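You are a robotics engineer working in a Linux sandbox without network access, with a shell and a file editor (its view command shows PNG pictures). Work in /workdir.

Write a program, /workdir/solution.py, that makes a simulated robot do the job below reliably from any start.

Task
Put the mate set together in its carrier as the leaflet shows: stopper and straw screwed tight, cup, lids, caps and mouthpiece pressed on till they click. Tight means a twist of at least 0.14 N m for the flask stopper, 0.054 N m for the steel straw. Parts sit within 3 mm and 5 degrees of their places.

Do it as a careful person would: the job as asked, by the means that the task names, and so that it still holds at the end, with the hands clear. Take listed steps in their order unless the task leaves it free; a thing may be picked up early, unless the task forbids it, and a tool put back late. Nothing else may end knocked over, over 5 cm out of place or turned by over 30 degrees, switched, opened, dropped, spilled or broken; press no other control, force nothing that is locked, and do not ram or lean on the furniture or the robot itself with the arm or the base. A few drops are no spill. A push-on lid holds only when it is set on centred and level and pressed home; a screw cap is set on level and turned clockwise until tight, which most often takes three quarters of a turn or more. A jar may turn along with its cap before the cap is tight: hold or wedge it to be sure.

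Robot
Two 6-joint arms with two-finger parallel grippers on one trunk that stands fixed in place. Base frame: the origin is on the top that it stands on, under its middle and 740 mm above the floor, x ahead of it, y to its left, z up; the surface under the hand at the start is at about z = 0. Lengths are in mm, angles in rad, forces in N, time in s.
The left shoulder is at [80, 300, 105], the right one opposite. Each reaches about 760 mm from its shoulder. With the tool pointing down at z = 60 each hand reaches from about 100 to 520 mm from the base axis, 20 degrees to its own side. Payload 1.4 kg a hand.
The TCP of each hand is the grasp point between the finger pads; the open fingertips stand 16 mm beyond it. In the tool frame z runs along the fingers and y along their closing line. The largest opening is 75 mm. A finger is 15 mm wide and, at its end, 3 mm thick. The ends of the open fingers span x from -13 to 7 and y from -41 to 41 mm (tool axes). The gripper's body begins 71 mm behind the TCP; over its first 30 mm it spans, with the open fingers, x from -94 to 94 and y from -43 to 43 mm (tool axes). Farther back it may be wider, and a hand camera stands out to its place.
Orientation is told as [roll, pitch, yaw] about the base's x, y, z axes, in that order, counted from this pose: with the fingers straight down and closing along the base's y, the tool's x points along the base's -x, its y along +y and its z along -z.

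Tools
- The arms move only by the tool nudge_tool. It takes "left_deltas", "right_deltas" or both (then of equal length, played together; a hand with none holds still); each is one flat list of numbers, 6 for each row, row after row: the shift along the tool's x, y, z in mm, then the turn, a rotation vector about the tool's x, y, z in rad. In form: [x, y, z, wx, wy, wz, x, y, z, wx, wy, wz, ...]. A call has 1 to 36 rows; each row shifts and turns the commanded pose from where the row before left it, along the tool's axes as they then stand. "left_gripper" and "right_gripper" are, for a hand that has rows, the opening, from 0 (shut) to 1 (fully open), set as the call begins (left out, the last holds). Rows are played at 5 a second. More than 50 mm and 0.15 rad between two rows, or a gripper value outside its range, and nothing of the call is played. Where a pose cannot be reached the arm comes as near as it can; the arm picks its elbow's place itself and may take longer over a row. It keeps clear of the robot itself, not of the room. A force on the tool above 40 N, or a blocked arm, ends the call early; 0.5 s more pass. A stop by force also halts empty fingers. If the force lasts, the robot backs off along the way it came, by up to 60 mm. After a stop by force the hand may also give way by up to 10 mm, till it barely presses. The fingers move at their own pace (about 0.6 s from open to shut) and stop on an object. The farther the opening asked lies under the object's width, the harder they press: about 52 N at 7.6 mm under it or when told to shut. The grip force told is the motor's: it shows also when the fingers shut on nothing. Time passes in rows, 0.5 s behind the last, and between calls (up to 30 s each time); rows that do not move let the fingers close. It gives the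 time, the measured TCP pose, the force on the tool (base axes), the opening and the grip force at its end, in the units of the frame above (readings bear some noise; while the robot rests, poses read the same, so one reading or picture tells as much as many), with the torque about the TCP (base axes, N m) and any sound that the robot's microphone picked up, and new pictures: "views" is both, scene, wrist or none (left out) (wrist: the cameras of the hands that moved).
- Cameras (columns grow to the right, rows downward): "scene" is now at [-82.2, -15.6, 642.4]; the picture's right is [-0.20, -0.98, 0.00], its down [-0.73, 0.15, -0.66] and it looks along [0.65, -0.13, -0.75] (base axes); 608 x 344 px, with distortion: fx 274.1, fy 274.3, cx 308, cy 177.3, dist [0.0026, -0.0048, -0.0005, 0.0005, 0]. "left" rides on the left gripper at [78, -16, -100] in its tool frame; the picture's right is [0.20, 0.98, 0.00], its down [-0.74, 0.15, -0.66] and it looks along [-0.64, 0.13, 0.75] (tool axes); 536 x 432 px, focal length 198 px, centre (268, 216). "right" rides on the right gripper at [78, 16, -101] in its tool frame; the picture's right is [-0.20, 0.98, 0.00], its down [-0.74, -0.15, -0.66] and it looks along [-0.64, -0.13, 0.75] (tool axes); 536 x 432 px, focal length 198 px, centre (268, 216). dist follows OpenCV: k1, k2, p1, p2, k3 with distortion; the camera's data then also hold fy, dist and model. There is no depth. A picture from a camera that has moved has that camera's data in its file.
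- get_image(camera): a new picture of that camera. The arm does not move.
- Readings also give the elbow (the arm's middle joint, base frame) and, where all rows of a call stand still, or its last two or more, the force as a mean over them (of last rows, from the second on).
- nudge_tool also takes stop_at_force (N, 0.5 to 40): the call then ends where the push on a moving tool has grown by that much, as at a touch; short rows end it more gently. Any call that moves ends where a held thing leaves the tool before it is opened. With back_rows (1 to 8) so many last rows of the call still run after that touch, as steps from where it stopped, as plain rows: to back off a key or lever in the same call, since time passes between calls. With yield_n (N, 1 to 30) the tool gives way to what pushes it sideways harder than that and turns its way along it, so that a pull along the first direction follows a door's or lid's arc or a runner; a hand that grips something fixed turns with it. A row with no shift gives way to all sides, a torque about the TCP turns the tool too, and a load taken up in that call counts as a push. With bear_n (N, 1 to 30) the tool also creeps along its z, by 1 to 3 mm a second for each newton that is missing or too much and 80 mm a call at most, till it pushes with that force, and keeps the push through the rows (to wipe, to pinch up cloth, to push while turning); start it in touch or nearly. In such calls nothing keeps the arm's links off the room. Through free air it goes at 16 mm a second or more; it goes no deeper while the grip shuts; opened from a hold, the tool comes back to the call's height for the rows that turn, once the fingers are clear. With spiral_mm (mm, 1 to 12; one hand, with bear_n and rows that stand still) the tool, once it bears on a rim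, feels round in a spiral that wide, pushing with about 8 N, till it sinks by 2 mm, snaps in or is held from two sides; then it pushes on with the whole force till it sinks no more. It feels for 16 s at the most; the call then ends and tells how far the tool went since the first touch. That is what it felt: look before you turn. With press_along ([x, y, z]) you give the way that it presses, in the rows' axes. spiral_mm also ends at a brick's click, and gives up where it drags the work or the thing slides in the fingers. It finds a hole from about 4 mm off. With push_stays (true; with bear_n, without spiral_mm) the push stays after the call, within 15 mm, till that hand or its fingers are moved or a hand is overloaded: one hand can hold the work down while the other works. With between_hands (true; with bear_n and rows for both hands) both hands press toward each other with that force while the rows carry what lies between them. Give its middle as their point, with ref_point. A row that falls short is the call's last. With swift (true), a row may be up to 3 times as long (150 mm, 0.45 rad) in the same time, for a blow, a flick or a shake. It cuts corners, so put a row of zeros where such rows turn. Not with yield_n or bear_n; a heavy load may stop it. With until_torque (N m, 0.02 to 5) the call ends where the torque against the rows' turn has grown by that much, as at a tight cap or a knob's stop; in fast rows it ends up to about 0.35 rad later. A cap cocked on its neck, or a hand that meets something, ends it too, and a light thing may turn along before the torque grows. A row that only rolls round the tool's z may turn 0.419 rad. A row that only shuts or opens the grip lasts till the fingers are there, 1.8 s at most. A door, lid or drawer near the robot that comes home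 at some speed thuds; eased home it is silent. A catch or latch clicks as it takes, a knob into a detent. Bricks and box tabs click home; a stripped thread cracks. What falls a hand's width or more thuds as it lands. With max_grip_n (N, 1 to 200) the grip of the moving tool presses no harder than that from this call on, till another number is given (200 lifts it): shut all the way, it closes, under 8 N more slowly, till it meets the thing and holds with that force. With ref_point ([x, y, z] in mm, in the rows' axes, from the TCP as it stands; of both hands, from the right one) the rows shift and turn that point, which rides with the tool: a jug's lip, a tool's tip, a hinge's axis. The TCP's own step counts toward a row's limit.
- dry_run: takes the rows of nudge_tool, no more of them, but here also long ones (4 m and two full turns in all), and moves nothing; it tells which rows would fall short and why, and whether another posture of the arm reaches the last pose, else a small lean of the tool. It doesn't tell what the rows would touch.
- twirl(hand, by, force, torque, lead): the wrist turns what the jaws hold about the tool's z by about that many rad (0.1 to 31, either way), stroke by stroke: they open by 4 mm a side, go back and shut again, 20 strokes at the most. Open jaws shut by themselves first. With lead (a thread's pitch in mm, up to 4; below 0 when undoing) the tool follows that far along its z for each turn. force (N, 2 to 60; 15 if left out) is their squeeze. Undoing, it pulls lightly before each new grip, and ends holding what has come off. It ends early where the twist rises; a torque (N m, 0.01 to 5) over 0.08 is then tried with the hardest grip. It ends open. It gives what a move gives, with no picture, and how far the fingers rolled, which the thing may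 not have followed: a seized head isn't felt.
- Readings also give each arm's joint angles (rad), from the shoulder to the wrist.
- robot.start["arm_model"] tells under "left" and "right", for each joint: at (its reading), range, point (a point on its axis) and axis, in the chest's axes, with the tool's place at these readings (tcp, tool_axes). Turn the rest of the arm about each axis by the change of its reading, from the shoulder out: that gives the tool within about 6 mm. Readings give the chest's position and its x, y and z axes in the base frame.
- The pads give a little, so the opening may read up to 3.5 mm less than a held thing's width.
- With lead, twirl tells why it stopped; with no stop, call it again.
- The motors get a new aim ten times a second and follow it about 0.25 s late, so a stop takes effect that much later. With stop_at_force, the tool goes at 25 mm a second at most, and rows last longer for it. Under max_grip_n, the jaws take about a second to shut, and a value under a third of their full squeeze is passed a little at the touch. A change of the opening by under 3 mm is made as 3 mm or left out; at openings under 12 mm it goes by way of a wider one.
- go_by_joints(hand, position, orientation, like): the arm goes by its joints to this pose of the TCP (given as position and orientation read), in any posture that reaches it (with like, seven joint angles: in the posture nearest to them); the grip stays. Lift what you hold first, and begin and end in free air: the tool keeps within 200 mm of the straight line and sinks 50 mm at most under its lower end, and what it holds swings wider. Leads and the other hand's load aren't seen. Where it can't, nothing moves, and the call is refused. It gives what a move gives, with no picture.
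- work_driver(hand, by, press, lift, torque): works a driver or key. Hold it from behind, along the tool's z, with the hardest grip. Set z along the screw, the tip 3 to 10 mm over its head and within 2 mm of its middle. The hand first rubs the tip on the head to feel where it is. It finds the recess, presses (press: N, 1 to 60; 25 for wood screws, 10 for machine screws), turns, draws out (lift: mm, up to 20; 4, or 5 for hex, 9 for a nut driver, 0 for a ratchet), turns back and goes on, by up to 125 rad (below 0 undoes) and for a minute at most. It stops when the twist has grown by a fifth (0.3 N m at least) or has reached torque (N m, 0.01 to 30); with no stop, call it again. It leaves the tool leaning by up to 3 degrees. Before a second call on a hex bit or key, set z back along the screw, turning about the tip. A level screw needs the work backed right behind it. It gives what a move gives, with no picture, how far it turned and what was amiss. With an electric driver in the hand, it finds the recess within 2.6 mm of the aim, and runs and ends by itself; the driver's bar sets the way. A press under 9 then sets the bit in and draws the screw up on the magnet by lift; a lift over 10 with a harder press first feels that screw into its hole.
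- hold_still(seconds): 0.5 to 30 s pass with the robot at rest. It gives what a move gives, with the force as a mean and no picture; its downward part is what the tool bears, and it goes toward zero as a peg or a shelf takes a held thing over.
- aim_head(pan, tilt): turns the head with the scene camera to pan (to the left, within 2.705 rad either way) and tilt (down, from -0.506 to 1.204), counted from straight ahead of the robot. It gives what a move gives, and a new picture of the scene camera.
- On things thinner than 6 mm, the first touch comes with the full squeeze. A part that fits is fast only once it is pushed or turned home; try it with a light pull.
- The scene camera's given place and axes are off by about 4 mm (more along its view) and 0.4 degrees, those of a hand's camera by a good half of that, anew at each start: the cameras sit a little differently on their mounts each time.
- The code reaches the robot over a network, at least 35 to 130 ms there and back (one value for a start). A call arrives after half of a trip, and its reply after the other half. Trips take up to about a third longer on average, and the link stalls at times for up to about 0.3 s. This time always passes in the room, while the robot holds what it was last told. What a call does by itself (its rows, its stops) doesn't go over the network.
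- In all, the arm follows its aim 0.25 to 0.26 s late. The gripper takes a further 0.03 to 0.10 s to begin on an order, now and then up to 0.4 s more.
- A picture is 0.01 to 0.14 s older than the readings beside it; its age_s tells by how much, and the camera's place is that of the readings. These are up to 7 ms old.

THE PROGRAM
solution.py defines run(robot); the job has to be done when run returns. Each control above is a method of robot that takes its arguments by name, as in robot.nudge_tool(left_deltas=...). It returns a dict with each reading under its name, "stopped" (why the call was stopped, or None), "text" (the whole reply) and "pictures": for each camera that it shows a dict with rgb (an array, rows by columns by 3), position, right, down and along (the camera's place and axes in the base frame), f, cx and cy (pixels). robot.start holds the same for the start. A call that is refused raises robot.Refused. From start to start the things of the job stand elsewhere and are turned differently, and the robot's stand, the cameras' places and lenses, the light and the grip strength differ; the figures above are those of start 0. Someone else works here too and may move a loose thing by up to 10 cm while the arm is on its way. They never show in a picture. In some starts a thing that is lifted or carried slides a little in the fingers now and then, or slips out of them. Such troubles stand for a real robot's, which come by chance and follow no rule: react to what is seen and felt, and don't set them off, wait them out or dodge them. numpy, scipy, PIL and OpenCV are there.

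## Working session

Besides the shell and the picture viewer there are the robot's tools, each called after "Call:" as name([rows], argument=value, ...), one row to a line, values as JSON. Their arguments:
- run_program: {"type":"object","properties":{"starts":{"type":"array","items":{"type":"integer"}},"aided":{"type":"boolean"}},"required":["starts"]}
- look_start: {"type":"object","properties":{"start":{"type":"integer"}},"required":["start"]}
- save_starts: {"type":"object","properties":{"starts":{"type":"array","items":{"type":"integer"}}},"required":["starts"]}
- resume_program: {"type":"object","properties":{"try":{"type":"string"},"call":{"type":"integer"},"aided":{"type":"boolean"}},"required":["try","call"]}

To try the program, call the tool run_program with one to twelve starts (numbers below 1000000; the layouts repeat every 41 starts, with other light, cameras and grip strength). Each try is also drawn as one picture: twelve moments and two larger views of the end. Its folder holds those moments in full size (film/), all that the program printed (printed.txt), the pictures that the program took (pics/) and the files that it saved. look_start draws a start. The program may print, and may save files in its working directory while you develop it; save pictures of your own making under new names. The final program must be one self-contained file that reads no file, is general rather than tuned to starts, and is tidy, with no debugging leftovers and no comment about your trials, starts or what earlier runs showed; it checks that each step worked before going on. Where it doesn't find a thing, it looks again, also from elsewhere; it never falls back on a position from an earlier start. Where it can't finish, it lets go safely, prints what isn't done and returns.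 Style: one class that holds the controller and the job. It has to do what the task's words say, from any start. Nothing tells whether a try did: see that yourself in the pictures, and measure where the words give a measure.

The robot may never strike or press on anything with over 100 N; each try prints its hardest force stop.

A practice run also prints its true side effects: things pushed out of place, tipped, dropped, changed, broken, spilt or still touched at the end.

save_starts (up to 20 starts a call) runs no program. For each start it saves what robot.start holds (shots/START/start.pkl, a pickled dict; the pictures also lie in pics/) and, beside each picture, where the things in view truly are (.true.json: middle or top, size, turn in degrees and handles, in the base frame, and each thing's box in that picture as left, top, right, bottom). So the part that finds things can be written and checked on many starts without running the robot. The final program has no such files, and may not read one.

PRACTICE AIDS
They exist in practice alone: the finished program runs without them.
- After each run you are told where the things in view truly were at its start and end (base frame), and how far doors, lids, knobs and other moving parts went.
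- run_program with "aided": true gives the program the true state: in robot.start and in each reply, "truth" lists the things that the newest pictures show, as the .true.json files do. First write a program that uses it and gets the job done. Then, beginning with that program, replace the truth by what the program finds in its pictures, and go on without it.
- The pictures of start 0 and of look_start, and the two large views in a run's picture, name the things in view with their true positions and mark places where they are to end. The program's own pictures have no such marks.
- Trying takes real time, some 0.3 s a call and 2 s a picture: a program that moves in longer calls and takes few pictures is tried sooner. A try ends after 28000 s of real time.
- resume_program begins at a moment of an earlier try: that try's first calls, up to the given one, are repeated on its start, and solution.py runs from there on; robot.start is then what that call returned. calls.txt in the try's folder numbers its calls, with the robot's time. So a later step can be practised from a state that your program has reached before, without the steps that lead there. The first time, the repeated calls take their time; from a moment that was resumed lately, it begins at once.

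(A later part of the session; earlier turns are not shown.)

Call:
resume_program(try="013_start0", call=307, aided=true)

```text
start 0: the program ran to its end; ended at 730 s after 97 calls; force stops 0; side effects: ms straw is still touched; picture: runs/022_start0/film.png
truly, at the start (base frame, mm): mate carrier middle [239.0, -145.0, 37.0], turned -82.0 degrees; red flask middle [608.0, 150.0, 93.0], turned -174.0 degrees; yerba tin middle [319.0, 141.0, 50.0], turned -108.0 degrees; sugar tin middle [524.0, -549.0, 39.0], turned 8.0 degrees; wooden mate cup middle [383.0, -258.0, 44.0], turned -99.0 degrees; straw filter middle [364.0, -11.0, 26.0], turned 33.0 degrees; flask stopper middle [505.0, 247.0, 16.0], turned -27.0 degrees; steel flask cup middle [377.0, 55.0, 27.0], turned 104.0 degrees; green pouring lid middle [543.0, 339.0, 21.0], turned -67.0 degrees; green spout cap middle [451.0, 42.0, 9.0], turned -159.0 degrees; yellow pouring lid middle [421.0, -75.0, 21.0], turned 120.0 degrees; yellow spout cap middle [463.0, -324.0, 9.0], turned -69.0 degrees; steel straw middle [353.0, -457.0, 72.0], turned -112.0 degrees; blue mouthpiece middle [334.0, -503.0, 42.0], turned -112.0 degrees; straw holder middle [353.0, -457.0, 20.0], turned -22.0 degrees; leaflet middle [652.0, -155.0, 133.0], turned -92.0 degrees
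truly, at the end (base frame, mm): mate carrier middle [239.0, -145.0, 37.0], turned -82.0 degrees; red flask middle [230.0, -42.0, 116.0], turned 141.0 degrees; yerba tin middle [233.0, -98.0, 64.0], turned -143.0 degrees; sugar tin middle [242.0, -169.0, 53.0], turned 72.0 degrees; wooden mate cup middle [251.0, -236.0, 58.0], turned -42.0 degrees; straw filter middle [259.0, -290.0, 40.0], turned -83.0 degrees; steel flask cup middle [377.0, 55.0, 27.0], turned 104.0 degrees; green pouring lid middle [543.0, 339.0, 21.0], turned -67.0 degrees; green spout cap middle [451.0, 42.0, 9.0], turned -159.0 degrees; yellow pouring lid middle [421.0, -75.0, 21.0], turned 120.0 degrees; yellow spout cap middle [463.0, -324.0, 9.0], turned -69.0 degrees; steel straw middle [259.0, -291.0, 122.0], turned -34.0 degrees; blue mouthpiece middle [334.0, -503.0, 42.0], turned -112.0 degrees; straw holder middle [352.0, -457.0, 20.0], turned -22.0 degrees; leaflet middle [652.0, -155.0, 133.0], turned -92.0 degrees
.0, -290.0]
349 straw  off [ 0.2 -0.3  4.2] lean 0.5 true [0. 0.] z60 tilt 0
straw yaw -128 z 60 tilt 0 xy [259.0, -289.0] filter yaw -85 z 14 tilt 0 xy [259.0, -289.0]
351 -0.69 z 141.4 F[-1.  0.  2.] T[0.02 0.02 0.03] op 13.8 g 25   straw yaw 141 z 60 t 1 xy [259.0, -291.0] filter yaw -85 z 14 t 1 xy [260.0, -290.0]
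356 -0.69 z 141.2 F[-1. -1.  2.] T[-0.01 -0.03  0.05] op 13.8 g 25   straw yaw 52 z 59 t 1 xy [260.0, -292.0] filter yaw -84 z 14 t 1 xy [260.0, -290.0]
360 straw  off [ 0.2 -0.3  3.7] lean 0.5 true [0. 0.] z59 tilt 0
straw yaw 52 z 59 tilt 0 xy [260.0, -289.0] filter yaw -84 z 14 tilt 0 xy [260.0, -289.0]
362 -0.69 z 140.8 F[0. 0. 3.] T[0.04 0.01 0.05] op 13.8 g 25   straw yaw -39 z 59 t 1 xy [258.0, -291.0] filter yaw -85 z 14 t 1 xy [259.0, -290.0]
367 -0.69 z 140.0 F[-2. -1.  2.] T[0.02 0.02 0.02] op 13.8 g 25   straw yaw -128 z 59 t 1 xy [259.0, -291.0] filter yaw -85 z 14 t 1 xy [260.0, -290.0]
371 straw  off [ 0.3 -0.3  3.1] lean 0.5 true [ 0. -1.] z59 tilt 0
straw yaw -127 z 59 tilt 0 xy [260.0, -290.0] filter yaw -85 z 14 tilt 0 xy [260.0, -289.0]
373 -0.69 z 140.0 F[-1.  0.  2.] T[0.06 0.05 0.05] op 13.8 g 24   straw yaw 143 z 58 t 2 xy [260.0, -292.0] filter yaw -84 z 14 t 2 xy [260.0, -290.0]
378 -0.69 z 139.1 F[-0. -2.  1.] T[ 0.02 -0.02  0.03] op 13.8 g 25   straw yaw 51 z 58 t 1 xy [259.0, -292.0] filter yaw -85 z 14 t 1 xy [259.0, -290.0]
382 straw  off [ 0.3 -0.3  2.7] lean 0.5 true [ 0. -1.] z58 tilt 0
straw yaw 52 z 58 tilt 0 xy [259.0, -290.0] filter yaw -84 z 14 tilt 0 xy [259.0, -289.0]
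384 -0.67 z 138.7 F[-1. -1.  1.] T[-0.03 -0.03  0.13] op 14.1 g 25   straw yaw -33 z 58 t 1 xy [259.0, -291.0] filter yaw -85 z 14 t 1 xy [260.0, -290.0]
389 -0.68 z 139.1 F[-2.  1.  0.] T[ 0.07 -0.05  0.13] op 14.1 g 23   straw yaw -35 z 58 t 2 xy [261.0, -293.0] filter yaw -84 z 14 t 2 xy [260.0, -290.0]
393 straw  off [ 0.3 -0.3  2.3] lean 0.4 true [0. 0.] z58 tilt 0
straw yaw -34 z 58 tilt 0 xy [260.0, -289.0] filter yaw -83 z 14 tilt 0 xy [260.0, -289.0]
CK down call 393 205s
395 -0.67 z 138.8 F[-0. -1.  2.] T[-0.03 -0.07  0.15] op 13.8 g 52   straw yaw -34 z 58 t 2 xy [261.0, -293.0] filter yaw -84 z 14 t 2 xy [260.0, -290.0]
400 -0.67 z 138.4 F[-2. -1.  0.] T[ 0.   -0.07  0.16] op 13.4 g 52   straw yaw -35 z 58 t 2 xy [260.0, -293.0] filter yaw -84 z 14 t 2 xy [259.0, -290.0]
404 straw  off [ 0.3 -0.3  2.2] lean 0.4 true [ 0. -1.] z58 tilt 1
straw yaw -34 z 58 tilt 1 xy [259.0, -291.0] filter yaw -83 z 14 tilt 1 xy [259.0, -290.0]
```

```bash
cd /workdir; head -22 runs/022_start0/printed.txt | cut -c1-200
```

```text
316 straw  off [ 0.2 -0.  13.5] lean 0.3 true [0. 1.] z69 tilt 1
317 straw F[ 1. -0.  1.] T[0.03 0.01 0.01] op 13.8 g 25   off [-0.   0.6  9.6] lean 0.2 true [0. 1.] z65 tilt 1
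318 straw F[0. 0. 1.] T[ 0.01  0.03 -0.02] op 13.8 g 26   off [ 0.2 -0.1  7.9] lean 0.2 true [0. 1.] z63 tilt 1
319 straw F[0. 0. 1.] T[0.   0.02 0.03] op 13.8 g 25   off [0.2 0.2 5.7] lean 0.2 true [0. 1.] z61 tilt 1
320 straw F[ 1. -0.  2.] T[-0.01  0.08  0.  ] op 13.8 g 25   off [0.3 0.2 5.6] lean 0.4 true [0. 1.] z61 tilt 1
321 straw F[1. 1. 6.] T[-0.03  0.16 -0.05] op 13.8 g 26   off [ 0.3 -0.1  5.7] lean 0.8 true [-1.  1.] z61 tilt 1
322 straw  off [ 0.1 -0.1  5.8] lean 0.8 true [-1.  1.] z61 tilt 1
CK strawon call 322 28s
323 -0.70 z 142.2 F[-1. -1.  2.] T[-0.02  0.01  0.06] op 13.8 g 25   straw yaw -124 z 61 t 1 xy [257.0, -290.0] filter yaw -86 z 14 t 1 xy [259.0, -290.0]
327 straw  off [ 0.2 -0.1  5.3] lean 0.6 true [0. 0.] z61 tilt 0
straw yaw -124 z 61 tilt 0 xy [259.0, -290.0] filter yaw -85 z 14 tilt 0 xy [259.0, -290.0]
329 -0.69 z 141.8 F[ 0. -1.  2.] T[-0.01  0.    0.03] op 14.1 g 25   straw yaw 145 z 61 t 1 xy [258.0, -291.0] filter yaw -85 z 14 t 1 xy [259.0, -290.0]
334 -0.68 z 141.9 F[-1. -1.  2.] T[-0.02 -0.03  0.05] op 13.8 g 25   straw yaw 55 z 60 t 1 xy [259.0, -291.0] filter yaw -85 z 14 t 1 xy [259.0, -290.0]
338 straw  off [ 0.2 -0.2  4.7] lean 0.6 true [0. 0.] z60 tilt 0
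straw yaw 54 z 60 tilt 0 xy [259.0, -289.0] filter yaw -85 z 14 tilt 0 xy [259.0, -289.0]
340 -0.69 z 141.7 F[-1. -0.  2.] T[ 0.02 -0.03  0.04] op 13.8 g 25   straw yaw -37 z 60 t 1 xy [260.0, -291.0] filter yaw -85 z 14 t 1 xy [259.0, -290.0]
345 -0.69 z 140.7 F[-1. -0.  2.] T[-0.01  0.01  0.  ] op 13.8 g 25   straw yaw -128 z 60 t 1 xy [259.0, -291.0] filter yaw -85 z 14 t 1 xy [259.0, -290.0]
349 straw  off [ 0.2 -0.3  4.2] lean 0.5 true [0. 0.] z60 tilt 0
straw yaw -128 z 60 tilt 0 xy [259.0, -289.0] filter yaw -85 z 14 tilt 0 xy [259.0, -289.0]
351 -0.69 z 141.4 F[-1.  0.  2.] T[0.02 0.02 0.03] op 13.8 g 25   straw yaw 141 z 60 t 1 xy [259.0, -291.0] filter yaw -85 z 14 t 1 xy [260.0, -290.0]
356 -0.69 z 141.2 F[-1. -1.  2.] T[-0.01 -0.03  0.05] op 13.8 g 25   straw yaw 52 z 59 t 1 xy [260.0, -292.0] filter yaw -84 z 14 t 1 xy [260.0, -290.0]
360 straw  off [ 0.2 -0.3  3.7] lean 0.5 true [0. 0.] z59 tilt 0
```

```bash
cd /workdir
tail -2 runs/020_start0/fits.txt; cat runs/01[135]_start0/fits.txt runs/01[67]_start0/fits.txt runs/02[02]_start0/fits.txt | python -c "
import sys,re,collections,numpy as np
D=collections.defaultdict(list)
for l in sys.stdin:
    cam=l.split()[1]
    for n,c,s,u in re.findall(r'([a-z][a-z ]*):(\d+)/([\d.]+)/([\d.]+)',l.split(' ',2)[2]):
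        if int(c)>=25: D[n,cam=='scene'].append(float(s))
for k,v in sorted(D.items()): print(k,len(v),np.percentile(v,[0,5,25,50]).round(2))
"
```

```text
311 left leaflet:51/0.50/0.2! carrier:146/0.74/0.7 yerba tin:112/0.62/1.5 mate cup:131/0.72/0.8 sugar tin:74/0.41/0.5! yellow lid:81/0.69/0.8 holder:21/0.41/0.3! straw:104/0.50/0.5! yellow cap:38/1.00/1.4 mouthpiece:44/0.65/0.5
314 left green lid:94/0.01/0.2!
('carrier', False) 181 [0.5  0.52 0.6  0.72]
('carrier', True) 3 [0.92 0.92 0.94 0.96]
('filter', False) 166 [0.35 0.5  0.61 0.7 ]
('flask', False) 108 [0.14 0.23 0.55 0.68]
('flask', True) 3 [0.77 0.77 0.78 0.78]
('green cap', False) 53 [0.   0.03 0.91 0.95]
('green cap', True) 3 [0.86 0.86 0.88 0.91]
('green lid', False) 71 [0.01 0.48 0.52 0.59]
('green lid', True) 3 [0.75 0.75 0.77 0.79]
('holder', False) 110 [0.38 0.45 0.55 0.59]
('holder', True) 3 [0.51 0.52 0.57 0.63]
('leaflet', False) 156 [0.25 0.5  0.69 0.8 ]
('leaflet', True) 3 [0.82 0.82 0.84 0.86]
('left', False) 1 [0.99 0.99 0.99 0.99]
('mate cup', False) 156 [0.43 0.49 0.71 0.77]
('mate cup', True) 3 [0.72 0.72 0.72 0.72]
('mouthpiece', False) 84 [0.34 0.47 0.6  0.66]
('mouthpiece', True) 1 [0.07 0.07 0.07 0.07]
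('right', False) 1 [1. 1. 1. 1.]
('steel cup', False) 128 [0.01 0.16 0.57 0.69]
('stopper', False) 64 [0.43 0.47 0.64 0.69]
('stopper', True) 3 [0.68 0.69 0.73 0.78]
('straw', False) 87 [0.37 0.41 0.48 0.59]
('straw', True) 2 [0.2  0.22 0.3  0.4 ]
('sugar tin', False) 147 [0.22 0.31 0.52 0.57]
('sugar tin', True) 2 [0.79 0.79 0.8  0.81]
('yellow cap', False) 105 [0.53 0.76 0.84 0.95]
('yellow cap', True) 1 [0.87 0.87 0.87 0.87]
('yellow lid', False) 110 [0.06 0.16 0.67 0.74]
('yellow lid', True) 3 [0.76 0.76 0.77 0.78]
('yerba tin', False) 137 [0.11 0.15 0.54 0.63]
('yerba tin', True) 3 [0.72 0.72 0.72 0.72]
```

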